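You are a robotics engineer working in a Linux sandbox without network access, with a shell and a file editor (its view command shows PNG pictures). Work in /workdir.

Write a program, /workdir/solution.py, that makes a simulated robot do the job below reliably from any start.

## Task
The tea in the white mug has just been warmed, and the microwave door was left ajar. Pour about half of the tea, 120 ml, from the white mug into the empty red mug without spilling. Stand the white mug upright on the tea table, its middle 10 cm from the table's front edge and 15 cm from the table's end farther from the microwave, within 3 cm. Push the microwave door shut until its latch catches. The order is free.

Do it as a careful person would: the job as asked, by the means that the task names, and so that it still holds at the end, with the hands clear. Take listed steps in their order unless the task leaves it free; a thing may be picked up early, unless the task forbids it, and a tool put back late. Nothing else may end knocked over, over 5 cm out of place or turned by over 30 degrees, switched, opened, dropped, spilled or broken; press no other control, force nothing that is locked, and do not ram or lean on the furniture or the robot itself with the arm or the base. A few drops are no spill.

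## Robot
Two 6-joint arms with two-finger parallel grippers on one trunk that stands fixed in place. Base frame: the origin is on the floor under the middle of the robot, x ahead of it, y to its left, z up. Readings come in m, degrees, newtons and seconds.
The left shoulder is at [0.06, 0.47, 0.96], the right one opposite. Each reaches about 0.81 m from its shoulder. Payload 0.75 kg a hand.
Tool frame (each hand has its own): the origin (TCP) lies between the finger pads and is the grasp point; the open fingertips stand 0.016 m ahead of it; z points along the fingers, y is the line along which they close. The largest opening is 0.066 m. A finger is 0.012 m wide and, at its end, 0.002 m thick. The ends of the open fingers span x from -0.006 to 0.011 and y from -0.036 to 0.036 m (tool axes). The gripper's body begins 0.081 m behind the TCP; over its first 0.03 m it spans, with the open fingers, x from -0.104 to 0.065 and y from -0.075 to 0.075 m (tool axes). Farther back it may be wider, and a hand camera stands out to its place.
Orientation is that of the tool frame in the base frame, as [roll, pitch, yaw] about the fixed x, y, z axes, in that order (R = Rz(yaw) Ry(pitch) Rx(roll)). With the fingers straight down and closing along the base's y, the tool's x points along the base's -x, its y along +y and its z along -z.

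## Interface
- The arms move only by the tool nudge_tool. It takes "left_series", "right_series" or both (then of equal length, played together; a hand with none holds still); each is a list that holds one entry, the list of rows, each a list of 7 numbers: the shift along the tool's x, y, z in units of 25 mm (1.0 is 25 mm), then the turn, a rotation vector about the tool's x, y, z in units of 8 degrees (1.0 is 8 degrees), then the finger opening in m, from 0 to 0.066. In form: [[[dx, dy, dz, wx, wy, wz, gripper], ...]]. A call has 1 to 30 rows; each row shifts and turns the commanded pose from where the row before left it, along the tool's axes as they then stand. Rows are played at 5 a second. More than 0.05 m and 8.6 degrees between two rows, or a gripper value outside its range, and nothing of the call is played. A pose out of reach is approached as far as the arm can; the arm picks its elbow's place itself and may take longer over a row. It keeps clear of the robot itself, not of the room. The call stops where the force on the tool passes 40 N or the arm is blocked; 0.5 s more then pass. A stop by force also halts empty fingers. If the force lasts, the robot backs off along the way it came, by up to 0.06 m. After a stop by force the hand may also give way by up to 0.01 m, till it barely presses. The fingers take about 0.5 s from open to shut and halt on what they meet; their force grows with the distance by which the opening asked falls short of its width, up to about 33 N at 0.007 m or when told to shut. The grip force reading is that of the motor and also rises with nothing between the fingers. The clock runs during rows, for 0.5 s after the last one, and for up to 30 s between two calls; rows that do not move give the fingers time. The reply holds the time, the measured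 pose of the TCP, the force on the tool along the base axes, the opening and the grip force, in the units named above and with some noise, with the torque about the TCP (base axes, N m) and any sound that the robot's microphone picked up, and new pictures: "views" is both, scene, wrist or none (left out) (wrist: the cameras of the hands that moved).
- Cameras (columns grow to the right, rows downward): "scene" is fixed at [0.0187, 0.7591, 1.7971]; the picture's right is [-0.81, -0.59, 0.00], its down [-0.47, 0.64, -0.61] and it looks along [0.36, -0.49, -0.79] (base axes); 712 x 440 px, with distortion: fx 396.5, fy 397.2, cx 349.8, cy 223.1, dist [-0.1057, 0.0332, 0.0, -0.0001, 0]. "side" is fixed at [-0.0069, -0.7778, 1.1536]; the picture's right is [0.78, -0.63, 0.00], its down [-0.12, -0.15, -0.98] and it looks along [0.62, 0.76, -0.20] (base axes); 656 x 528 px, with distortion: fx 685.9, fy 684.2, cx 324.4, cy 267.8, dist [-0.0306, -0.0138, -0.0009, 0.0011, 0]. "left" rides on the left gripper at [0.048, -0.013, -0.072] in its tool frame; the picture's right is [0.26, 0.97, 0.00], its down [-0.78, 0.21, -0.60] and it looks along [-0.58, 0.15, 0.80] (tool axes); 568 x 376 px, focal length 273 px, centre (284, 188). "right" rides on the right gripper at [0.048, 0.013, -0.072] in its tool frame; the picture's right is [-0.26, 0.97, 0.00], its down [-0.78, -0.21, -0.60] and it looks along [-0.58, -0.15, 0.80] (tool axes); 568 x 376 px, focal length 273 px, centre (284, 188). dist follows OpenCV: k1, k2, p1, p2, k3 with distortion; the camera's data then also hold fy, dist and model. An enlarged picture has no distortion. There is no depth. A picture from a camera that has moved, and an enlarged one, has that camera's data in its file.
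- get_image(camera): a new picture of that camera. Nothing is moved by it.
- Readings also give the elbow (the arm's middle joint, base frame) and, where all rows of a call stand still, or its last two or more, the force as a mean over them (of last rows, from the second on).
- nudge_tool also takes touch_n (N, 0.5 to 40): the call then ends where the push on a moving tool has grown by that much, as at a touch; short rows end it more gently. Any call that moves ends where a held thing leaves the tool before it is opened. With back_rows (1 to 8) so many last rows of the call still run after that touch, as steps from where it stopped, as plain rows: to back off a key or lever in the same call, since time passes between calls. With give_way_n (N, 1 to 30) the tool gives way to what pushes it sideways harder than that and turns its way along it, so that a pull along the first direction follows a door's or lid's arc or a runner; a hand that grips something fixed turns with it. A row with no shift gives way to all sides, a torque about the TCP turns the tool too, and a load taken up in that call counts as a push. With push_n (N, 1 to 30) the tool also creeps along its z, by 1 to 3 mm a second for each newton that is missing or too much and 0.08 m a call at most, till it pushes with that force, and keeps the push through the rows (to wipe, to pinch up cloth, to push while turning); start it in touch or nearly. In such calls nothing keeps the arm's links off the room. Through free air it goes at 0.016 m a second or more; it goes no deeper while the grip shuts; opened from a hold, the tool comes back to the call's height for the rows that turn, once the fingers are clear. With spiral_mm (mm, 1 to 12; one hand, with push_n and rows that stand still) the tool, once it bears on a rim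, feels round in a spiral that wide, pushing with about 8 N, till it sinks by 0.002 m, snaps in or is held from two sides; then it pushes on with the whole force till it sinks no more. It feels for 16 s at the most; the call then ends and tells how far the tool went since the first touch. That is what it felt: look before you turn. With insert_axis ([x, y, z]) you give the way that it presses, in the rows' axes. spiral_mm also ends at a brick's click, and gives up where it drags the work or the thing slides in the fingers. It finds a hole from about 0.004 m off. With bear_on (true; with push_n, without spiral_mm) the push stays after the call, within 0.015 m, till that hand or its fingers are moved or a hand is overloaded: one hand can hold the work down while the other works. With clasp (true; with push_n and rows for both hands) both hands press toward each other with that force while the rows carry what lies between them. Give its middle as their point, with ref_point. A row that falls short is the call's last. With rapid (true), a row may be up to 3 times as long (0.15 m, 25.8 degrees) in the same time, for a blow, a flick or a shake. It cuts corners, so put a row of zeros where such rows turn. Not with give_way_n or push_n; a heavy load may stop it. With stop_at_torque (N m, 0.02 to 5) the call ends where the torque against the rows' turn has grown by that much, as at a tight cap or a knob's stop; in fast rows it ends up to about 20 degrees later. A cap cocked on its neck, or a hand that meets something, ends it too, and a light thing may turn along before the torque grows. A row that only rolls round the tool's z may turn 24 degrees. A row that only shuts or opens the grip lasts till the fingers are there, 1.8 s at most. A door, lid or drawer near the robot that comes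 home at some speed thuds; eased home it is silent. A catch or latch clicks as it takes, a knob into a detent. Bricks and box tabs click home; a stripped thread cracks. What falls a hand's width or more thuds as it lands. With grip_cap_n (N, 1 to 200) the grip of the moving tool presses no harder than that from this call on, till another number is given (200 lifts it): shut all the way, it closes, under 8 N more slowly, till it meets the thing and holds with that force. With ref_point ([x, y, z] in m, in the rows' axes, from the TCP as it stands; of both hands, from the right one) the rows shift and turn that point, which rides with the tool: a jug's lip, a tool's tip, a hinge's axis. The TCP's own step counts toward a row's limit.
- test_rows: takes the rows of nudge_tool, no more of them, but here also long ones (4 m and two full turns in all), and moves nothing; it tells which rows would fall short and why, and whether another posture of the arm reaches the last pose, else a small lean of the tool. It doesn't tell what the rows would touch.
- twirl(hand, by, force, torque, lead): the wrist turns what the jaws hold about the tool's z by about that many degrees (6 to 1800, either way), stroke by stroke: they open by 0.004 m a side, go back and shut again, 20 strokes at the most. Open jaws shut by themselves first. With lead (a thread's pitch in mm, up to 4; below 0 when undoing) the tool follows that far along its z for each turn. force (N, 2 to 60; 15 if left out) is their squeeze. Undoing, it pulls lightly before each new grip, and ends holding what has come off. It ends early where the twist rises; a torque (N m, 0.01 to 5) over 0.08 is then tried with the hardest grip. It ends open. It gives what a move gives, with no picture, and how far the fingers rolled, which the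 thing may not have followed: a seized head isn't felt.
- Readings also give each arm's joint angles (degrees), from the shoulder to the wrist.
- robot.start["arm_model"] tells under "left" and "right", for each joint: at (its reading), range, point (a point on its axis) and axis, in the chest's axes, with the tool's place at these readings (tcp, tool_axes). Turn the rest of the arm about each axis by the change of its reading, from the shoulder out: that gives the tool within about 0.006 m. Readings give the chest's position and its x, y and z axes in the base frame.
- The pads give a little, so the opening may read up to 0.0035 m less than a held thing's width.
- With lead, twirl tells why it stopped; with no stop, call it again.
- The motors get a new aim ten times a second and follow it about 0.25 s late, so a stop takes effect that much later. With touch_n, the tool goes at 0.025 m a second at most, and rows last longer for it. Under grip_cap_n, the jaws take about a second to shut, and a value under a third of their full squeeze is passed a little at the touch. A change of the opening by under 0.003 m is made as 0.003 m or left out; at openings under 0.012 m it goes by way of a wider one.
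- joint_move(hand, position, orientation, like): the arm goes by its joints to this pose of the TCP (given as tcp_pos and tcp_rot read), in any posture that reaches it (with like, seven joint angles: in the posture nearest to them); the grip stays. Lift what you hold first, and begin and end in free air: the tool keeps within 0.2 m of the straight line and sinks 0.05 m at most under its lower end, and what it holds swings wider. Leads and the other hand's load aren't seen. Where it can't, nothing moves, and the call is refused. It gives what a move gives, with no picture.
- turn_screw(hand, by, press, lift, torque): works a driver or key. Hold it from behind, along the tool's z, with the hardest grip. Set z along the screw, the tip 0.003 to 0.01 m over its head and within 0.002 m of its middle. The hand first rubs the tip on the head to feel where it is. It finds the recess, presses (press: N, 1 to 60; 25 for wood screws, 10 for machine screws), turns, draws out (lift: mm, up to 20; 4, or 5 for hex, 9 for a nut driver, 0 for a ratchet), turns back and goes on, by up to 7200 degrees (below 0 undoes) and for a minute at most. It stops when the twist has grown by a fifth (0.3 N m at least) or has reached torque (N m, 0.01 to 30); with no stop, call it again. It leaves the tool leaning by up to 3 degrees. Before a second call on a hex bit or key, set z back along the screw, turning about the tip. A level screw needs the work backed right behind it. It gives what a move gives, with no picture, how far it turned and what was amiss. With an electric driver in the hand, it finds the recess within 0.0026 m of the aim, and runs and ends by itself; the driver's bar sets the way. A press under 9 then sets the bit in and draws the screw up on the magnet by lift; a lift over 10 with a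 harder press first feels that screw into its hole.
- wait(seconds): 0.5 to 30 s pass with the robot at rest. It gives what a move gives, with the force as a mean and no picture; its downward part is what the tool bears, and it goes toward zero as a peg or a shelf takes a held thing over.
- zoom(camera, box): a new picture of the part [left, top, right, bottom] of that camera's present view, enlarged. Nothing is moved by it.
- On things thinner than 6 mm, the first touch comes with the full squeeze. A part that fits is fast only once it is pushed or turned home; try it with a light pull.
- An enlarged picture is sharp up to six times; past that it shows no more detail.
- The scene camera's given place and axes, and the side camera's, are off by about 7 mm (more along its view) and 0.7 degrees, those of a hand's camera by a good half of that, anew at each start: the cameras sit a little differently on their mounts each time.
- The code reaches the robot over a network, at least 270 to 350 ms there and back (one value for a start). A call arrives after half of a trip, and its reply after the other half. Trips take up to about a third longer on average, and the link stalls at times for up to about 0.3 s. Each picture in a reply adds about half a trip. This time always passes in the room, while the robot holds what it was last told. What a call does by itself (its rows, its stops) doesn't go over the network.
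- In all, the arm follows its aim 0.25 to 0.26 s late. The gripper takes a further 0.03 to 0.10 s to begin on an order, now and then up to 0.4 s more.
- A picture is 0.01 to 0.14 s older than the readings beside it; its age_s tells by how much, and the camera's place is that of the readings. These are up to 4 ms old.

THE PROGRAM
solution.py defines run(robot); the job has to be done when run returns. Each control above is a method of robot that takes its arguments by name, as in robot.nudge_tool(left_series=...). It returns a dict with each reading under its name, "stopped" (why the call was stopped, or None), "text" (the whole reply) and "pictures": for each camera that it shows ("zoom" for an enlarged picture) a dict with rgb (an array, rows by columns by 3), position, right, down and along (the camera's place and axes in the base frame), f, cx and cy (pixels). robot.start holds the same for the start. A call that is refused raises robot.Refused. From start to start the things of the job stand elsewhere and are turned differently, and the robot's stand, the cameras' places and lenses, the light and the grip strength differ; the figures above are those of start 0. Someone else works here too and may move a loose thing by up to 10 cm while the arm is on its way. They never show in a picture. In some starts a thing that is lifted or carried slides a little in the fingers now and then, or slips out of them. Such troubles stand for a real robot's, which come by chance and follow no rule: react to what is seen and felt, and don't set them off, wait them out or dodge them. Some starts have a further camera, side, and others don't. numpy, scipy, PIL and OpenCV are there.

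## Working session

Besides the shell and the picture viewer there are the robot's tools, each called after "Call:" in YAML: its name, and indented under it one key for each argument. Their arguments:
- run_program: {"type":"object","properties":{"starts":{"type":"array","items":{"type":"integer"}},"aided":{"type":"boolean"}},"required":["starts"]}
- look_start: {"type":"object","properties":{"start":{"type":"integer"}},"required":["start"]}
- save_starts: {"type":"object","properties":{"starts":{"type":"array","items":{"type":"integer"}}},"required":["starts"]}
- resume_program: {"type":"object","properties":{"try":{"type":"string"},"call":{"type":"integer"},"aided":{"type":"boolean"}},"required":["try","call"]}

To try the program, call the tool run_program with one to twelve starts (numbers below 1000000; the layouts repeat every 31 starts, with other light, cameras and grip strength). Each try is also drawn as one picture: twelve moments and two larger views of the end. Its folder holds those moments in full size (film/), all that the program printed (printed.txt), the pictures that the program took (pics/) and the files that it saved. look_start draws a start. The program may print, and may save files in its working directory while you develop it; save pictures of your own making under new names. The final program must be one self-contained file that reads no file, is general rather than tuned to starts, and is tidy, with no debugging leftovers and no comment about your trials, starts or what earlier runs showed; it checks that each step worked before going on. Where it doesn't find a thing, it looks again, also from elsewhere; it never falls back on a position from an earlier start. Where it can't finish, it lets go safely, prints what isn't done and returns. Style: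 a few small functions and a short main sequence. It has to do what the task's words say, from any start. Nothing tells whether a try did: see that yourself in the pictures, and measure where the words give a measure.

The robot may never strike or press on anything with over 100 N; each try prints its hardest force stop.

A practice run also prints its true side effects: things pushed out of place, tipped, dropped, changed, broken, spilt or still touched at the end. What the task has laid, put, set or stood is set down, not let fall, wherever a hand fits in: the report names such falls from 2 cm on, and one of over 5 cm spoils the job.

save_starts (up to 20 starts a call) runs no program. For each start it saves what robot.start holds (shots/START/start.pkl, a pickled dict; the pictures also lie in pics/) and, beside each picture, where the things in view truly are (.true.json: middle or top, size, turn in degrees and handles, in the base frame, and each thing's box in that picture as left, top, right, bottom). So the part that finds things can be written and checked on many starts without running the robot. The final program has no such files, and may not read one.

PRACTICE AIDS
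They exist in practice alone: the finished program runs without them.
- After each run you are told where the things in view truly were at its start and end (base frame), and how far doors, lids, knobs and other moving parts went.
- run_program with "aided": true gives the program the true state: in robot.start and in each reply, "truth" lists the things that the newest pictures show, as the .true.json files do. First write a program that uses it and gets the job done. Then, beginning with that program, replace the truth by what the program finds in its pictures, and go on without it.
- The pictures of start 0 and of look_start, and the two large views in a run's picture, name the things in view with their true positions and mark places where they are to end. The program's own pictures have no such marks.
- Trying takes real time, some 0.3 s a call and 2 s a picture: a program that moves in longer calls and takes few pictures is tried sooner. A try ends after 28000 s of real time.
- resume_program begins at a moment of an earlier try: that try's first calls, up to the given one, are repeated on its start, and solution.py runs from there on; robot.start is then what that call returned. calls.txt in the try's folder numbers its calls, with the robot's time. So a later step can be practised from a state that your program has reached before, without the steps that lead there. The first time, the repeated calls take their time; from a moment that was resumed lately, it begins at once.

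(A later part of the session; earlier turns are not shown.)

```bash
cd /workdir; cat > summ.py <<'E'
import json,pickle,sys,glob,os
import numpy as np
for s in sorted(int(x) for x in os.listdir('shots')):
    d=pickle.load(open(f'shots/{s}/start.pkl','rb'))
    th={}
    L=[]
    for f in glob.glob(f'shots/{s}/pics/*.true.json'):
        for t in json.load(open(f))['things']:
            t.pop('box',None)
            if t not in L: L.append(t)
    print('==',s,list(d['pictures']),'L',d['left_tcp_pos'],'R',d['right_tcp_pos'],'chest',d['chest position'],d['chest axes'][0], 'cam',d['pictures']['scene']['position'])
    for t in L:
        if t['name']=='mug': print('   mug',t['centre'],t['size'],t['yaw'],t['foot_top_z'])
        elif t['name']=='tea table': print('   table',t['top'],t['size'],t['yaw'])
        elif t['name']=='microwave door': print('   door',t['centre'],t['handles'],t['axis'],t['pivot'],t['now'])
        elif 'dial' in t['name']: pass
        else: print('  ',t['name'],t.get('centre'),t.get('yaw'))
E
python3 summ.py
```

```text
== 0 ['scene', 'right', 'left', 'side'] L [0.3154, 0.7299, 1.0674] R [0.2721, -0.1004, 1.0806] chest [-0.0001, -0.0001, 0.96] [1.0, 0.0004, 0.0] cam [0.0187 0.7591 1.7971]
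   mug [0.539, 0.204, 0.827] [0.116, 0.078, 0.095] -180.0 [0.78, 0.875]
   mug [0.503, 0.049, 0.827] [0.116, 0.078, 0.095] -36.0 [0.78, 0.875]
   table [0.56, 0.05, 0.78] [0.84, 0.19] 90.0
   door [0.602, -0.029, 0.916] [[0.507, -0.138, 0.916]] [0.0, 0.0, -1.0] [0.644, 0.128, 0.91] 20.0
   teaspoon [0.51, -0.125, 0.787] -90.0
== 1 ['scene', 'right', 'left', 'side'] L [0.3048, 0.1812, 1.1168] R [0.2813, -0.0699, 1.0802] chest [0.0001, 0.0001, 0.9599] [1.0, 0.0004, 0.0] cam [ 1.0046 -0.2842  1.713 ]
   mug [0.498, 0.325, 0.827] [0.116, 0.078, 0.095] -180.0 [0.78, 0.875]
   mug [0.555, 0.089, 0.827] [0.116, 0.078, 0.095] -75.0 [0.78, 0.875]
   table [0.56, 0.05, 0.78] [0.84, 0.19] 90.0
   door [0.602, -0.029, 0.916] [[0.507, -0.138, 0.916]] [0.0, 0.0, -1.0] [0.644, 0.128, 0.91] 20.0
   teaspoon [0.51, -0.099, 0.787] -90.0
== 2 ['scene', 'right', 'left', 'side'] L [0.3247, 0.7209, 1.0705] R [0.2767, -0.0876, 1.0806] chest [0.0, -0.0001, 0.96] [1.0, 0.0004, 0.0] cam [0.0481 0.6699 1.8759]
   mug [0.52, 0.268, 0.827] [0.116, 0.078, 0.095] -180.0 [0.78, 0.875]
   mug [0.558, 0.093, 0.827] [0.116, 0.078, 0.095] 46.0 [0.78, 0.875]
   table [0.56, 0.0, 0.78] [0.84, 0.19] 90.0
   door [0.602, -0.079, 0.916] [[0.507, -0.188, 0.916]] [0.0, 0.0, -1.0] [0.644, 0.078, 0.91] 20.0
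   teaspoon [0.51, -0.156, 0.787] -90.0
== 3 ['scene', 'right', 'left', 'side'] L [0.3188, 0.7271, 1.0676] R [0.2706, -0.1021, 1.0812] chest [-0.0002, 0.0, 0.96] [1.0, 0.0, 0.0] cam [-0.0511  0.8575  1.6642]
   mug [0.526, 0.192, 0.827] [0.116, 0.078, 0.095] 180.0 [0.78, 0.875]
   mug [0.504, 0.025, 0.827] [0.116, 0.078, 0.095] -14.0 [0.78, 0.875]
   table [0.56, 0.05, 0.78] [0.84, 0.19] 90.0
   door [0.602, -0.029, 0.916] [[0.507, -0.138, 0.916]] [0.0, 0.0, -1.0] [0.644, 0.128, 0.91] 20.0
   teaspoon [0.51, -0.186, 0.787] -90.0
== 4 ['scene', 'right', 'left', 'side'] L [0.31, 0.1722, 1.0812] R [0.2619, -0.1247, 1.0822] chest [-0.0, -0.0, 0.9601] [1.0, 0.0004, 0.0] cam [0.2006 1.0604 1.796 ]
   mug [0.501, 0.23, 0.827] [0.116, 0.078, 0.095] -180.0 [0.78, 0.875]
   mug [0.516, 0.06, 0.827] [0.116, 0.078, 0.095] -21.0 [0.78, 0.875]
   table [0.56, 0.05, 0.78] [0.84, 0.19] 90.0
   door [0.602, -0.029, 0.916] [[0.507, -0.138, 0.916]] [0.0, 0.0, -1.0] [0.644, 0.128, 0.91] 20.0
   teaspoon [0.51, -0.119, 0.787] -90.0
== 5 ['scene', 'right', 'left', 'side'] L [0.2882, 0.0356, 1.0805] R [0.2567, -0.1351, 1.1265] chest [-0.0, -0.0, 0.9602] [1.0, 0.0, 0.0] cam [0.0584 0.9574 1.7369]
   mug [0.547, 0.023, 0.827] [0.116, 0.078, 0.095] 180.0 [0.78, 0.875]
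   mug [0.495, -0.114, 0.827] [0.116, 0.078, 0.095] -173.0 [0.78, 0.875]
   table [0.56, -0.05, 0.78] [0.84, 0.19] 90.0
   door [0.602, -0.129, 0.916] [[0.507, -0.238, 0.916]] [0.0, 0.0, -1.0] [0.644, 0.028, 0.91] 20.0
== 6 ['scene', 'right', 'left', 'side'] L [0.3071, 0.7383, 1.0677] R [0.2808, -0.07, 1.0801] chest [0.0, -0.0, 0.96] [1.0, 0.0, 0.0] cam [0.1707 1.0011 1.6377]
   mug [0.547, 0.238, 0.827] [0.116, 0.078, 0.095] 180.0 [0.78, 0.875]
   mug [0.569, 0.119, 0.827] [0.116, 0.078, 0.095] -98.0 [0.78, 0.875]
   table [0.56, 0.05, 0.78] [0.84, 0.19] 90.0
   door [0.602, -0.029, 0.916] [[0.507, -0.138, 0.916]] [0.0, 0.0, -1.0] [0.644, 0.128, 0.91] 20.0
   teaspoon [0.51, -0.168, 0.787] -90.0
== 7 ['scene', 'right', 'left', 'side'] L [0.3519, 0.6889, 1.0677] R [0.2624, -0.1228, 1.1096] chest [-0.0001, 0.0001, 0.9601] [1.0, 0.0, 0.0] cam [0.0162 0.7303 1.7959]
   mug [0.534, 0.212, 0.827] [0.116, 0.078, 0.095] 180.0 [0.78, 0.875]
   mug [0.513, -0.05, 0.827] [0.116, 0.078, 0.095] -23.0 [0.78, 0.875]
   table [0.56, -0.05, 0.78] [0.84, 0.19] 90.0
   door [0.602, -0.129, 0.916] [[0.507, -0.238, 0.916]] [0.0, 0.0, -1.0] [0.644, 0.028, 0.91] 20.0
   teaspoon [0.51, -0.2, 0.787] -90.0
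== 8 ['scene', 'right', 'left', 'side'] L [0.3184, 0.7275, 1.0669] R [0.2715, -0.1016, 1.0808] chest [0.0, 0.0, 0.9599] [1.0, 0.0004, 0.0] cam [0.0072 0.777  1.7617]
   mug [0.532, 0.165, 0.827] [0.116, 0.078, 0.095] -180.0 [0.78, 0.875]
   mug [0.525, 0.059, 0.827] [0.116, 0.078, 0.095] -168.0 [0.78, 0.875]
   table [0.56, 0.05, 0.78] [0.84, 0.19] 90.0
   door [0.602, -0.029, 0.916] [[0.507, -0.138, 0.916]] [0.0, 0.0, -1.0] [0.644, 0.128, 0.91] 20.0
   teaspoon [0.51, -0.14, 0.787] -90.0
== 9 ['scene', 'right', 'left', 'side'] L [0.2911, 0.2023, 1.1333] R [0.2784, -0.0819, 1.1069] chest [-0.0002, -0.0001, 0.96] [1.0, 0.0, 0.0] cam [0.1142 0.6999 1.6056]
   mug [0.548, 0.394, 0.827] [0.116, 0.078, 0.095] 180.0 [0.78, 0.875]
   mug [0.565, 0.145, 0.827] [0.116, 0.078, 0.095] -153.0 [0.78, 0.875]
   table [0.61, 0.05, 0.78] [0.84, 0.19] 90.0
   door [0.652, -0.029, 0.916] [[0.557, -0.138, 0.916]] [0.0, 0.0, -1.0] [0.694, 0.128, 0.91] 20.0
== 10 ['scene', 'right', 'left', 'side'] L [0.3211, 0.7252, 1.0672] R [0.2785, -0.0805, 1.08] chest [0.0, 0.0, 0.9601] [1.0, 0.0004, 0.0] cam [0.0308 0.8764 1.6956]
   mug [0.557, 0.288, 0.827] [0.116, 0.078, 0.095] -180.0 [0.78, 0.875]
   mug [0.534, 0.12, 0.827] [0.116, 0.078, 0.095] 59.0 [0.78, 0.875]
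   table [0.56, 0.0, 0.78] [0.84, 0.19] 90.0
   door [0.602, -0.079, 0.916] [[0.507, -0.188, 0.916]] [0.0, 0.0, -1.0] [0.644, 0.078, 0.91] 20.0
   teaspoon [0.51, -0.109, 0.787] -90.0
== 11 ['scene', 'right', 'left', 'side'] L [0.3254, 0.7215, 1.1016] R [0.278, -0.0835, 1.1178] chest [-0.0002, -0.0001, 0.96] [1.0, 0.0004, 0.0] cam [0.2498 0.8964 1.7599]
   mug [0.595, 0.126, 0.827] [0.116, 0.078, 0.095] -180.0 [0.78, 0.875]
   mug [0.581, 0.004, 0.827] [0.116, 0.078, 0.095] -110.0 [0.78, 0.875]
   door [0.652, -0.029, 0.916] [[0.557, -0.138, 0.916]] [0.0, 0.0, -1.0] [0.694, 0.128, 0.91] 20.0
   teaspoon [0.56, -0.166, 0.787] -90.0
== 12 ['scene', 'right', 'left', 'side'] L [0.3526, 0.226, 1.0811] R [0.2747, -0.0934, 1.0804] chest [0.0001, 0.0001, 0.96] [1.0, 0.0, 0.0] cam [ 1.0854 -0.1945  1.7208]
   mug [0.587, 0.265, 0.827] [0.116, 0.078, 0.095] 180.0 [0.78, 0.875]
   mug [0.593, 0.125, 0.827] [0.116, 0.078, 0.095] 103.0 [0.78, 0.875]
   table [0.61, 0.05, 0.78] [0.84, 0.19] 90.0
   door [0.652, -0.029, 0.916] [[0.557, -0.138, 0.916]] [0.0, 0.0, -1.0] [0.694, 0.128, 0.91] 20.0
   teaspoon [0.56, -0.155, 0.787] -90.0
== 13 ['scene', 'right', 'left', 'side'] L [0.26, 0.1297, 1.1234] R [0.3137, -0.1651, 1.1039] chest [-0.0, 0.0001, 0.9599] [1.0, 0.0004, 0.0] cam [-0.0943  0.5829  2.0367]
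   mug [0.54, 0.207, 0.827] [0.116, 0.078, 0.095] -180.0 [0.78, 0.875]
   mug [0.523, 0.068, 0.827] [0.116, 0.078, 0.095] -6.0 [0.78, 0.875]
   table [0.56, 0.0, 0.78] [0.84, 0.19] 90.0
   door [0.602, -0.079, 0.916] [[0.507, -0.188, 0.916]] [0.0, 0.0, -1.0] [0.644, 0.078, 0.91] 20.0
   teaspoon [0.51, -0.144, 0.787] -90.0
== 14 ['scene', 'right', 'left', 'side'] L [0.2736, 0.097, 1.1215] R [0.2722, -0.1009, 1.0808] chest [0.0001, -0.0001, 0.96] [1.0, 0.0, 0.0] cam [ 0.0555 -0.4701  1.7346]
   mug [0.511, 0.217, 0.827] [0.116, 0.078, 0.095] 180.0 [0.78, 0.875]
   mug [0.57, 0.065, 0.827] [0.116, 0.078, 0.095] 25.0 [0.78, 0.875]
   table [0.56, 0.0, 0.78] [0.84, 0.19] 90.0
   door [0.602, -0.079, 0.916] [[0.507, -0.188, 0.916]] [0.0, 0.0, -1.0] [0.644, 0.078, 0.91] 20.0
   teaspoon [0.51, -0.119, 0.787] -90.0
== 15 ['scene', 'right', 'left', 'side'] L [0.3143, 0.1634, 1.0808] R [0.2729, -0.0981, 1.0811] chest [0.0002, 0.0001, 0.96] [1.0, 0.0, 0.0] cam [ 0.1875 -1.1096  1.6417]
   mug [0.531, 0.229, 0.827] [0.116, 0.078, 0.095] 180.0 [0.78, 0.875]
   mug [0.52, 0.104, 0.827] [0.116, 0.078, 0.095] 28.0 [0.78, 0.875]
   table [0.56, 0.0, 0.78] [0.84, 0.19] 90.0
   door [0.602, -0.079, 0.916] [[0.507, -0.188, 0.916]] [0.0, 0.0, -1.0] [0.644, 0.078, 0.91] 20.0
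   teaspoon [0.51, -0.115, 0.787] -90.0
== 16 ['scene', 'right', 'left', 'side'] L [0.3142, 0.1642, 1.0814] R [0.2781, -0.0822, 1.107] chest [-0.0001, -0.0, 0.9599] [1.0, 0.0, 0.0] cam [0.9241 0.6214 1.6122]
   mug [0.51, 0.275, 0.827] [0.116, 0.078, 0.095] 180.0 [0.78, 0.875]
   mug [0.515, 0.143, 0.827] [0.116, 0.078, 0.095] 93.0 [0.78, 0.875]
   table [0.56, 0.05, 0.78] [0.84, 0.19] 90.0
   door [0.602, -0.029, 0.916] [[0.507, -0.138, 0.916]] [0.0, 0.0, -1.0] [0.644, 0.128, 0.91] 20.0
   teaspoon [0.51, -0.163, 0.787] -90.0
== 17 ['scene', 'right', 'left', 'side'] L [0.2822, 0.0686, 1.0805] R [0.3051, -0.1803, 1.1135] chest [0.0, -0.0, 0.9599] [1.0, 0.0, 0.0] cam [0.2466 0.6279 1.6459]
   mug [0.552, 0.245, 0.827] [0.116, 0.078, 0.095] 180.0 [0.78, 0.875]
   mug [0.572, 0.008, 0.827] [0.116, 0.078, 0.095] 64.0 [0.78, 0.875]
   table [0.56, -0.05, 0.78] [0.84, 0.19] 90.0
   door [0.602, -0.129, 0.916] [[0.507, -0.238, 0.916]] [0.0, 0.0, -1.0] [0.644, 0.028, 0.91] 20.0
   teaspoon [0.51, -0.178, 0.787] -90.0
== 18 ['scene', 'right', 'left', 'side'] L [0.2719, 0.1023, 1.1032] R [0.2737, -0.0961, 1.0808] chest [0.0001, 0.0, 0.9599] [1.0, 0.0, 0.0] cam [-0.085   0.9498  1.7162]
   mug [0.531, 0.285, 0.827] [0.116, 0.078, 0.095] 180.0 [0.78, 0.875]
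   mug [0.591, 0.124, 0.827] [0.116, 0.078, 0.095] 43.0 [0.78, 0.875]
   table [0.56, 0.0, 0.78] [0.84, 0.19] 90.0
   door [0.602, -0.079, 0.916] [[0.507, -0.188, 0.916]] [0.0, 0.0, -1.0] [0.644, 0.078, 0.91] 20.0
   teaspoon [0.542, -0.08, 0.787] -90.0
== 19 ['scene', 'right', 'left', 'side'] L [0.301, 0.1867, 1.1155] R [0.2712, -0.1034, 1.1158] chest [0.0, -0.0, 0.9601] [1.0, 0.0, 0.0] cam [-0.0673  1.4426  1.8411]
   mug [0.512, 0.262, 0.827] [0.116, 0.078, 0.095] 180.0 [0.78, 0.875]
   mug [0.502, 0.098, 0.827] [0.116, 0.078, 0.095] 98.0 [0.78, 0.875]
   table [0.56, 0.05, 0.78] [0.84, 0.19] 90.0
   door [0.602, -0.029, 0.916] [[0.507, -0.138, 0.916]] [0.0, 0.0, -1.0] [0.644, 0.128, 0.91] 20.0
   teaspoon [0.51, -0.12, 0.787] -90.0
== 20 ['scene', 'right', 'left', 'side'] L [0.2772, 0.0862, 1.0807] R [0.2861, -0.209, 1.1263] chest [-0.0002, -0.0001, 0.9598] [1.0, 0.0, 0.0] cam [-0.0842  1.0978  2.1443]
   mug [0.526, 0.019, 0.827] [0.116, 0.078, 0.095] 180.0 [0.78, 0.875]
   mug [0.511, -0.107, 0.827] [0.116, 0.078, 0.095] -139.0 [0.78, 0.875]
   door [0.602, -0.129, 0.916] [[0.507, -0.238, 0.916]] [0.0, 0.0, -1.0] [0.644, 0.028, 0.91] 20.0
   teaspoon [0.51, -0.273, 0.787] -90.0
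== 21 ['scene', 'right', 'left', 'side'] L [0.2609, 0.1271, 1.1081] R [0.2697, -0.107, 1.0815] chest [-0.0, 0.0001, 0.96] [1.0, 0.0, 0.0] cam [0.8864 0.5475 1.6598]
   mug [0.521, 0.255, 0.827] [0.116, 0.078, 0.095] 180.0 [0.78, 0.875]
   mug [0.553, 0.028, 0.827] [0.116, 0.078, 0.095] -141.0 [0.78, 0.875]
   table [0.56, 0.0, 0.78] [0.84, 0.19] 90.0
   door [0.602, -0.079, 0.916] [[0.507, -0.188, 0.916]] [0.0, 0.0, -1.0] [0.644, 0.078, 0.91] 20.0
   teaspoon [0.51, -0.15, 0.787] -90.0
== 22 ['scene', 'right', 'left', 'side'] L [0.2737, 0.097, 1.081] R [0.2651, -0.118, 1.0818] chest [0.0001, 0.0001, 0.96] [1.0, 0.0, 0.0] cam [0.2951 0.7153 1.6188]
   mug [0.52, 0.154, 0.827] [0.116, 0.078, 0.095] 180.0 [0.78, 0.875]
   mug [0.534, 0.002, 0.827] [0.116, 0.078, 0.095] -66.0 [0.78, 0.875]
   table [0.56, 0.0, 0.78] [0.84, 0.19] 90.0
   door [0.602, -0.079, 0.916] [[0.507, -0.188, 0.916]] [0.0, 0.0, -1.0] [0.644, 0.078, 0.91] 20.0
   teaspoon [0.51, -0.191, 0.787] -90.0
== 23 ['scene', 'right', 'left', 'side'] L [0.3084, 0.1748, 1.1305] R [0.2717, -0.1011, 1.081] chest [0.0, -0.0003, 0.9601] [1.0, 0.0, 0.0] cam [0.1503 0.7567 1.5719]
   mug [0.507, 0.18, 0.827] [0.116, 0.078, 0.095] 180.0 [0.78, 0.875]
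   mug [0.533, 0.02, 0.827] [0.116, 0.078, 0.095] -154.0 [0.78, 0.875]
   table [0.56, 0.05, 0.78] [0.84, 0.19] 90.0
   door [0.602, -0.029, 0.916] [[0.507, -0.138, 0.916]] [0.0, 0.0, -1.0] [0.644, 0.128, 0.91] 20.0
   teaspoon [0.51, -0.184, 0.787] -90.0
== 24 ['scene', 'right', 'left', 'side'] L [0.2602, 0.1281, 1.1215] R [0.3173, -0.1579, 1.0819] chest [-0.0001, 0.0001, 0.96] [1.0, 0.0, 0.0] cam [ 0.477  -0.683   1.6737]
   mug [0.544, 0.215, 0.827] [0.116, 0.078, 0.095] 180.0 [0.78, 0.875]
   mug [0.557, 0.075, 0.827] [0.116, 0.078, 0.095] -103.0 [0.78, 0.875]
   table [0.56, 0.0, 0.78] [0.84, 0.19] 90.0
   door [0.602, -0.079, 0.916] [[0.507, -0.188, 0.916]] [0.0, 0.0, -1.0] [0.644, 0.078, 0.91] 20.0
   teaspoon [0.51, -0.12, 0.787] -90.0
== 25 ['scene', 'right', 'left', 'side'] L [0.3108, 0.7346, 1.067] R [0.2667, -0.1131, 1.1113] chest [0.0, 0.0001, 0.96] [1.0, 0.0, 0.0] cam [-0.081   0.7276  1.7364]
   mug [0.6, 0.262, 0.827] [0.116, 0.078, 0.095] 180.0 [0.78, 0.875]
   mug [0.617, 0.067, 0.827] [0.116, 0.078, 0.095] -101.0 [0.78, 0.875]
   door [0.652, -0.029, 0.916] [[0.557, -0.138, 0.916]] [0.0, 0.0, -1.0] [0.694, 0.128, 0.91] 20.0
   teaspoon [0.56, -0.137, 0.787] -90.0
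== 26 ['scene', 'right', 'left', 'side'] L [0.3286, 0.7165, 1.0686] R [0.2751, -0.0919, 1.0811] chest [-0.0001, 0.0, 0.9601] [1.0, 0.0, 0.0] cam [-0.0253  0.8782  2.1358]
   mug [0.524, 0.22, 0.827] [0.116, 0.078, 0.095] 180.0 [0.78, 0.875]
   mug [0.557, 0.061, 0.827] [0.116, 0.078, 0.095] -76.0 [0.78, 0.875]
   table [0.56, 0.0, 0.78] [0.84, 0.19] 90.0
   door [0.602, -0.079, 0.916] [[0.507, -0.188, 0.916]] [0.0, 0.0, -1.0] [0.644, 0.078, 0.91] 20.0
   teaspoon [0.51, -0.124, 0.787] -90.0
== 27 ['scene', 'right', 'left', 'side'] L [0.3122, 0.7337, 1.0703] R [0.2654, -0.1165, 1.1286] chest [0.0001, -0.0001, 0.9601] [1.0, 0.0, 0.0] cam [0.0152 0.8127 1.7536]
   mug [0.546, 0.204, 0.827] [0.116, 0.078, 0.095] 180.0 [0.78, 0.875]
   mug [0.502, 0.11, 0.827] [0.116, 0.078, 0.095] 180.0 [0.78, 0.875]
   table [0.56, 0.05, 0.78] [0.84, 0.19] 90.0
   door [0.602, -0.029, 0.916] [[0.507, -0.138, 0.916]] [0.0, 0.0, -1.0] [0.644, 0.128, 0.91] 20.0
   teaspoon [0.51, -0.07, 0.787] -90.0
== 28 ['scene', 'right', 'left', 'side'] L [0.2599, 0.1289, 1.1271] R [0.2721, -0.1009, 1.0815] chest [-0.0, 0.0, 0.9601] [1.0, 0.0004, 0.0] cam [0.1911 1.0912 1.6735]
   mug [0.507, 0.215, 0.827] [0.116, 0.078, 0.095] -180.0 [0.78, 0.875]
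   mug [0.534, -0.041, 0.827] [0.116, 0.078, 0.095] -102.0 [0.78, 0.875]
   table [0.56, 0.0, 0.78] [0.84, 0.19] 90.0
   door [0.602, -0.079, 0.916] [[0.507, -0.188, 0.916]] [0.0, 0.0, -1.0] [0.644, 0.078, 0.91] 20.0
   teaspoon [0.51, -0.219, 0.787] -90.0
== 29 ['scene', 'right', 'left', 'side'] L [0.3158, 0.7301, 1.0688] R [0.2612, -0.1258, 1.1264] chest [-0.0001, -0.0, 0.9598] [1.0, 0.0, 0.0] cam [0.2828 1.0434 1.6071]
   mug [0.546, 0.218, 0.827] [0.116, 0.078, 0.095] 180.0 [0.78, 0.875]
   mug [0.53, 0.05, 0.827] [0.116, 0.078, 0.095] 15.0 [0.78, 0.875]
   table [0.56, 0.05, 0.78] [0.84, 0.19] 90.0
   door [0.602, -0.029, 0.916] [[0.507, -0.138, 0.916]] [0.0, 0.0, -1.0] [0.644, 0.128, 0.91] 20.0
   teaspoon [0.51, -0.159, 0.787] -90.0
== 30 ['scene', 'right', 'left', 'side'] L [0.302, 0.1858, 1.0815] R [0.2783, -0.0819, 1.0803] chest [-0.0001, 0.0002, 0.96] [1.0, 0.0004, 0.0] cam [-0.1462  1.1901  2.1331]
   mug [0.523, 0.248, 0.827] [0.116, 0.078, 0.095] -180.0 [0.78, 0.875]
   mug [0.496, 0.008, 0.827] [0.116, 0.078, 0.095] -60.0 [0.78, 0.875]
   table [0.56, 0.05, 0.78] [0.84, 0.19] 90.0
   door [0.602, -0.029, 0.916] [[0.507, -0.138, 0.916]] [0.0, 0.0, -1.0] [0.644, 0.128, 0.91] 20.0
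   teaspoon [0.51, -0.177, 0.787] -90.0
== 31 ['scene', 'right', 'left', 'side'] L [0.3125, 0.1679, 1.1146] R [0.2764, -0.0875, 1.1037] chest [0.0, 0.0, 0.96] [1.0, 0.0, 0.0] cam [0.0261 0.8069 1.9867]
   mug [0.539, 0.204, 0.827] [0.116, 0.078, 0.095] 180.0 [0.78, 0.875]
   mug [0.503, 0.048, 0.827] [0.116, 0.078, 0.095] -36.0 [0.78, 0.875]
   table [0.56, 0.05, 0.78] [0.84, 0.19] 90.0
   door [0.602, -0.029, 0.916] [[0.507, -0.138, 0.916]] [0.0, 0.0, -1.0] [0.644, 0.128, 0.91] 20.0
   teaspoon [0.51, -0.125, 0.787] -90.0
== 32 ['scene', 'right', 'left', 'side'] L [0.3071, 0.1777, 1.0815] R [0.2808, -0.0719, 1.0804] chest [-0.0002, 0.0, 0.9601] [1.0, 0.0004, 0.0] cam [0.199  0.9907 1.873 ]
   mug [0.498, 0.325, 0.827] [0.116, 0.078, 0.095] -180.0 [0.78, 0.875]
   mug [0.555, 0.089, 0.827] [0.116, 0.078, 0.095] -75.0 [0.78, 0.875]
   table [0.56, 0.05, 0.78] [0.84, 0.19] 90.0
   door [0.602, -0.029, 0.916] [[0.507, -0.138, 0.916]] [0.0, 0.0, -1.0] [0.644, 0.128, 0.91] 20.0
   teaspoon [0.51, -0.099, 0.787] -90.0
== 33 ['scene', 'right', 'left', 'side'] L [0.3161, 0.1605, 1.0812] R [0.2614, -0.1256, 1.0813] chest [-0.0, 0.0002, 0.96] [1.0, 0.0, 0.0] cam [ 1.0189 -0.3338  1.7018]
   mug [0.52, 0.268, 0.827] [0.116, 0.078, 0.095] 180.0 [0.78, 0.875]
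   mug [0.558, 0.093, 0.827] [0.116, 0.078, 0.095] 46.0 [0.78, 0.875]
   door [0.602, -0.079, 0.916] [[0.507, -0.188, 0.916]] [0.0, 0.0, -1.0] [0.644, 0.078, 0.91] 20.0
   teaspoon [0.51, -0.156, 0.787] -90.0
== 34 ['scene', 'right', 'left', 'side'] L [0.3186, 0.727, 1.0675] R [0.2775, -0.0826, 1.0807] chest [0.0, 0.0001, 0.9598] [1.0, 0.0, 0.0] cam [-0.2661  1.278   2.2666]
   mug [0.526, 0.192, 0.827] [0.116, 0.078, 0.095] 180.0 [0.78, 0.875]
   mug [0.504, 0.025, 0.827] [0.116, 0.078, 0.095] -14.0 [0.78, 0.875]
   table [0.56, 0.05, 0.78] [0.84, 0.19] 90.0
   door [0.602, -0.029, 0.916] [[0.507, -0.138, 0.916]] [0.0, 0.0, -1.0] [0.644, 0.128, 0.91] 20.0
   teaspoon [0.51, -0.186, 0.787] -90.0
== 35 ['scene', 'right', 'left', 'side'] L [0.313, 0.733, 1.0713] R [0.2739, -0.0954, 1.0813] chest [0.0001, -0.0001, 0.96] [1.0, 0.0004, 0.0] cam [0.1329 0.7863 1.8274]
   mug [0.501, 0.23, 0.827] [0.116, 0.078, 0.095] -180.0 [0.78, 0.875]
   mug [0.516, 0.06, 0.827] [0.116, 0.078, 0.095] -21.0 [0.78, 0.875]
   table [0.56, 0.05, 0.78] [0.84, 0.19] 90.0
   door [0.602, -0.029, 0.916] [[0.507, -0.138, 0.916]] [0.0, 0.0, -1.0] [0.644, 0.128, 0.91] 20.0
   teaspoon [0.51, -0.119, 0.787] -90.0
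== 36 ['scene', 'right', 'left', 'side'] L [0.3678, 0.6658, 1.0681] R [0.3406, -0.2437, 1.0823] chest [-0.0001, -0.0, 0.9601] [1.0, 0.0, 0.0] cam [0.0679 1.1305 1.9188]
   mug [0.547, 0.023, 0.827] [0.116, 0.078, 0.095] 180.0 [0.78, 0.875]
   mug [0.495, -0.114, 0.827] [0.116, 0.078, 0.095] -173.0 [0.78, 0.875]
   door [0.602, -0.129, 0.916] [[0.507, -0.238, 0.916]] [0.0, 0.0, -1.0] [0.644, 0.028, 0.91] 20.0
   teaspoon [0.51, -0.289, 0.787] -90.0
   sponge [0.611, -0.424, 0.796] None
== 37 ['scene', 'right', 'left', 'side'] L [0.3095, 0.1723, 1.1226] R [0.2723, -0.0998, 1.0806] chest [-0.0001, 0.0001, 0.9601] [1.0, 0.0, 0.0] cam [ 1.0262 -0.2367  1.7169]
   mug [0.547, 0.238, 0.827] [0.116, 0.078, 0.095] 180.0 [0.78, 0.875]
   mug [0.569, 0.119, 0.827] [0.116, 0.078, 0.095] -98.0 [0.78, 0.875]
   table [0.56, 0.05, 0.78] [0.84, 0.19] 90.0
   door [0.602, -0.029, 0.916] [[0.507, -0.138, 0.916]] [0.0, 0.0, -1.0] [0.644, 0.128, 0.91] 20.0
   teaspoon [0.51, -0.168, 0.787] -90.0
== 38 ['scene', 'right', 'left', 'side'] L [0.2825, 0.0655, 1.1122] R [0.2657, -0.1168, 1.0813] chest [-0.0002, 0.0001, 0.96] [1.0, 0.0004, 0.0] cam [-0.0941  0.7924  1.8439]
   mug [0.534, 0.212, 0.827] [0.116, 0.078, 0.095] -180.0 [0.78, 0.875]
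   mug [0.513, -0.05, 0.827] [0.116, 0.078, 0.095] -23.0 [0.78, 0.875]
   table [0.56, -0.05, 0.78] [0.84, 0.19] 90.0
   door [0.602, -0.129, 0.916] [[0.507, -0.238, 0.916]] [0.0, 0.0, -1.0] [0.644, 0.028, 0.91] 20.0
   teaspoon [0.51, -0.2, 0.787] -90.0
== 39 ['scene', 'right', 'left', 'side'] L [0.2617, 0.1258, 1.1282] R [0.2775, -0.0849, 1.0806] chest [-0.0, 0.0001, 0.96] [1.0, 0.0, 0.0] cam [0.1964 0.6755 1.6736]
   mug [0.532, 0.165, 0.827] [0.116, 0.078, 0.095] 180.0 [0.78, 0.875]
   mug [0.525, 0.058, 0.827] [0.116, 0.078, 0.095] -168.0 [0.78, 0.875]
   table [0.56, 0.05, 0.78] [0.84, 0.19] 90.0
   door [0.602, -0.029, 0.916] [[0.507, -0.138, 0.916]] [0.0, 0.0, -1.0] [0.644, 0.128, 0.91] 20.0
   teaspoon [0.51, -0.14, 0.787] -90.0
```

```bash
cd /workdir; cat > mont.py <<'E'
import sys,cv2,numpy as np
def mont(files,out,cols=3,w=None,labels=None):
    ims=[cv2.imread(f) if isinstance(f,str) else f for f in files]
    if w: ims=[cv2.resize(i,(w,int(i.shape[0]*w/i.shape[1])),interpolation=cv2.INTER_AREA if w<i.shape[1] else cv2.INTER_CUBIC) for i in ims]
    H=max(i.shape[0] for i in ims);W=max(i.shape[1] for i in ims)
    rows=(len(ims)+cols-1)//cols
    M=np.zeros((rows*H,cols*W,3),np.uint8)
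    for k,i in enumerate(ims):
        r,c=divmod(k,cols);M[r*H:r*H+i.shape[0],c*W:c*W+i.shape[1]]=i
        lab=labels[k] if labels else (files[k][-32:] if isinstance(files[k],str) else str(k))
        cv2.putText(M,lab,(c*W+4,r*H+14),0,0.5,(0,0,0),3);cv2.putText(M,lab,(c*W+4,r*H+14),0,0.5,(0,255,255),1)
    cv2.imwrite(out,M)
if __name__=='__main__':
    mont(sys.argv[4:],sys.argv[1],int(sys.argv[2]),int(sys.argv[3]) or None)
E
mkdir -p v; python3 mont.py v/a.png 3 0 shots/{1,2,3,4,5,6,7,8,9}/pics/000_scene.png;python3 mont.py v/b.png 3 0 shots/{11,12,14,15,16,19,20,21,24}/pics/000_scene.png
```

```text
(no output)
```

View /workdir/v/a.png

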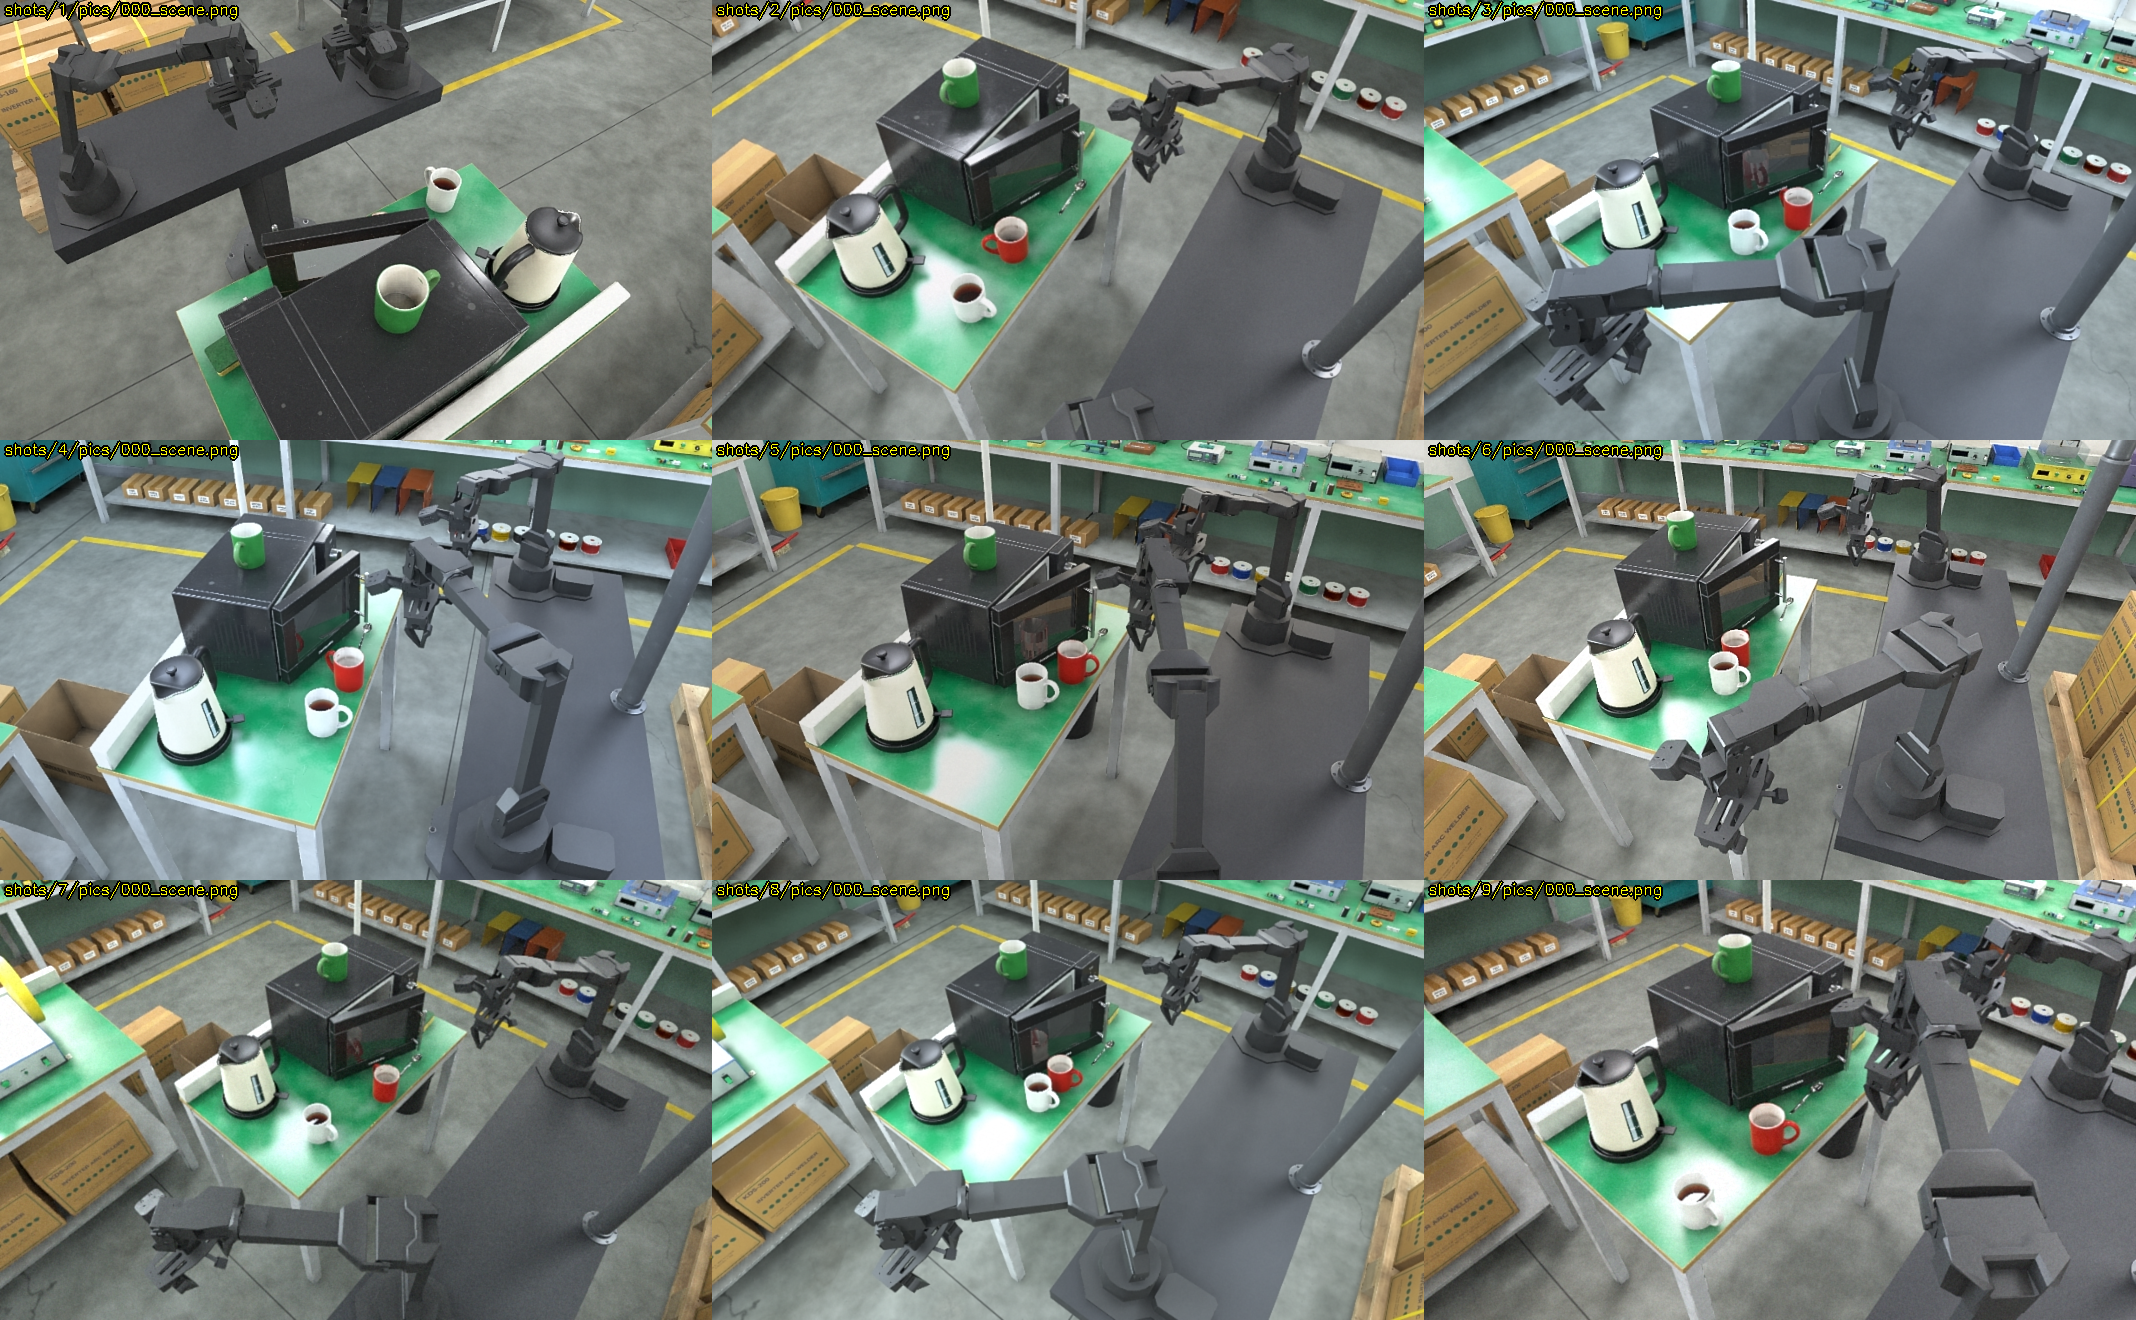

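View /workdir/v/b.png

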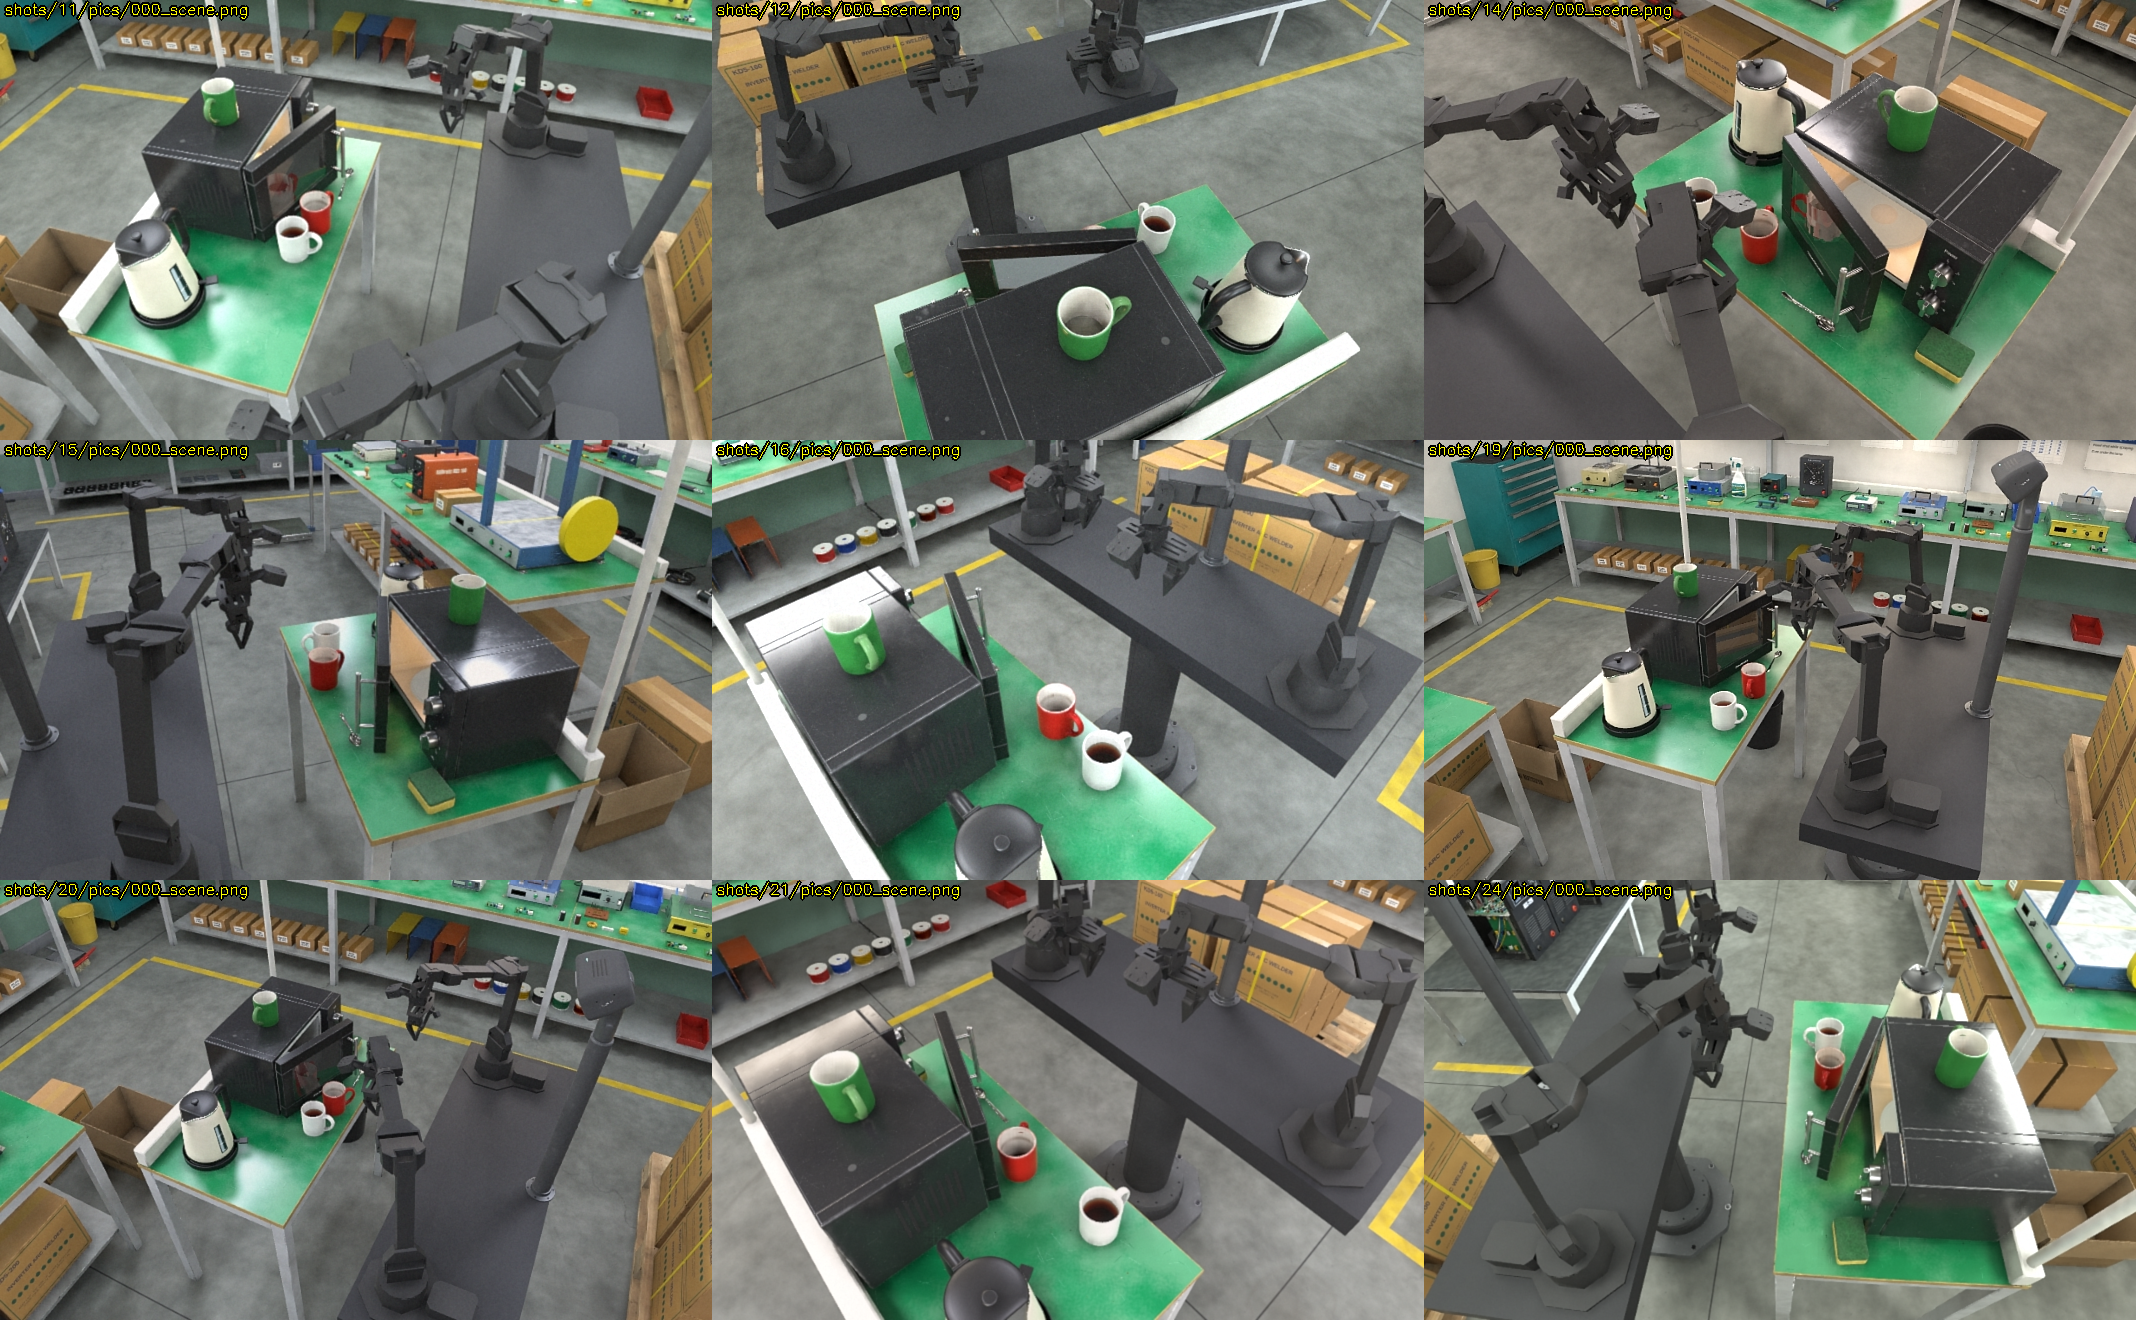

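```bash
cd /workdir; cat > lib0.py <<'E'
import pickle, re, time
import numpy as np, cv2
from scipy.spatial.transform import Rotation as Rot
np.set_printoptions(precision=4, suppress=True, linewidth=200)

def rpy(a): return Rot.from_euler('xyz', a, degrees=True).as_matrix()
def rotv(v): return Rot.from_rotvec(np.radians(v)).as_matrix()
def logr(R): return np.degrees(Rot.from_matrix(R).as_rotvec())
def aim(yaw, pitch, roll=0):
    "tool z at heading yaw, pitch below level; roll 0: closing level, camera below"
    return rotv([0,0,yaw]) @ rotv([0,pitch,0]) @ np.array([[0,0,1.],[0,1,0],[-1,0,0]]) @ rotv([0,0,roll])

class Rig:
    def __init__(s, robot):
        s.robot=robot; s.last=robot.start; s.log=[]
        s.cmd={h:s.pose(h) for h in('left','right')}
        s.gap={h:0.066 for h in s.cmd}
    def pose(s,h): return np.array(s.last[h+'_tcp_pos']), rpy(s.last[h+'_tcp_rot'])
    def call(s,name,tag='',**kw):
        r=getattr(s.robot,name)(**kw)
        if 'left_tcp_pos' in r: s.last=r
        s.log.append((name,tag,kw,r,{h:(p.copy(),R.copy()) for h,(p,R) in s.cmd.items()}))
        return r
    def rows(s,h,poses,step=0.03,turn=7,gap=None):
        p,R=s.cmd[h]; out=[]
        g=s.gap[h] if gap is None else gap
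        for p1,R1 in poses:
            p0,R0=p,R; w=logr(R0.T@R1)
            n=max(1,int(np.ceil(max(np.linalg.norm(p1-p0)/step,np.linalg.norm(w)/turn))))
            for k in range(1,n+1):
                pk=p0+(p1-p0)*k/n; Rk=R0@rotv(w*k/n)
                out.append([*(R.T@(pk-p)/0.025),*(logr(R.T@Rk)/8),g]); p,R=pk,Rk
        s.cmd[h]=(p,R); s.gap[h]=g
        return [[float(x) for x in r] for r in out]
    def go(s,h,p=None,R=None,step=0.03,turn=7,gap=None,tag='',**kw):
        p=s.cmd[h][0] if p is None else np.array(p,float); R=s.cmd[h][1] if R is None else R
        rows=s.rows(h,[(p,R)],step,turn,gap)
        while rows:
            part,rows=rows[:30],rows[30:]
            k=dict(kw)
            if rows: k.pop('views',None)
            r=s.call('nudge_tool',tag,**{h+'_series':[part]},**k)
            if r['stopped']: print('STOPPED',r['stopped']); break
        s.show(h,tag)
        return r
    def show(s,h,tag=''):
        pm,Rm=s.pose(h); p,R=s.cmd[h]; r=s.last
        print(f"{tag} t={r['time']} {h} cmd {p} err {(pm-p)*1000} mm {logr(Rm@R.T).round(1)} deg F {r[h+'_force']} T {r[h+'_torque']} gap {r[h+'_finger_gap']} {r[h+'_grip_force']} q {r[h+'_joint angles']}")
    def save(s): pickle.dump((s.robot.start,s.log),open('log.pkl','wb'))

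def project(pic,P):
    P=np.atleast_2d(P)-pic['position']
    x,y,z=P@pic['right'],P@pic['down'],P@pic['along']
    x,y=x/z,y/z
    d=pic.get('dist')
    if d is not None:
        r2=x*x+y*y; k=1+d[0]*r2+d[1]*r2**2+d[4]*r2**3
        x,y=x*k+2*d[2]*x*y+d[3]*(r2+2*x*x),y*k+d[2]*(r2+2*y*y)+2*d[3]*x*y
    return np.c_[pic['cx']+pic['f']*x,pic['cy']+pic.get('fy',pic['f'])*y]
E
cat > e1.py <<'E'
def run(robot):
    g=Rig(robot)
    try:
        tr=robot.start['truth']; print(type(tr), tr)
        g.go('left',[0.36,0.35,1.05],aim(0,90),tag='a',views='wrist')
        print(g.last['text']); print(g.last.keys())
        g.go('left',tag='still')
        g.go('left',tag='still')
        g.go('left',[0.42,0.22,1.0],aim(0,90),tag='b',views='wrist')
        r=g.call('zoom',camera='left',box=[184,100,384,300]); print(r['text']); print({k:(v if k!='rgb' else v.shape) for k,v in r['pictures']['zoom'].items()})
        g.go('left',[0.42,0.20,0.93],aim(0,60),tag='c',views='both')
        g.go('left',[0.40,0.20,0.87],aim(0,40),tag='d',views='both')
        for cam,P in (('side',[0.53,0.2,0.83]),('side',[0.503,0.049,0.83]),('scene',[0.53,0.2,0.83]),('scene',[0.503,0.049,0.83])):
            u,v=project(robot.start['pictures'][cam],P)[0]
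            r=g.call('zoom',camera=cam,box=[int(u-55),int(v-45),int(u+55),int(v+45)])
        g.go('left',[0.40,0.20,0.85],aim(0,15),tag='e',views='both')
        g.go('left',[0.40,0.20,0.95],aim(0,30),tag='f',views='both')
        print(robot.test_rows(left_series=[[[0,0,0,0,0,20,0.066]]])['text'])
        print(robot.test_rows(left_series=[[[0,0,0,0,0,-20,0.066]]])['text'])
    finally:
        g.save()
E
cat lib0.py e1.py > solution.py
```

```text
(no output)
```

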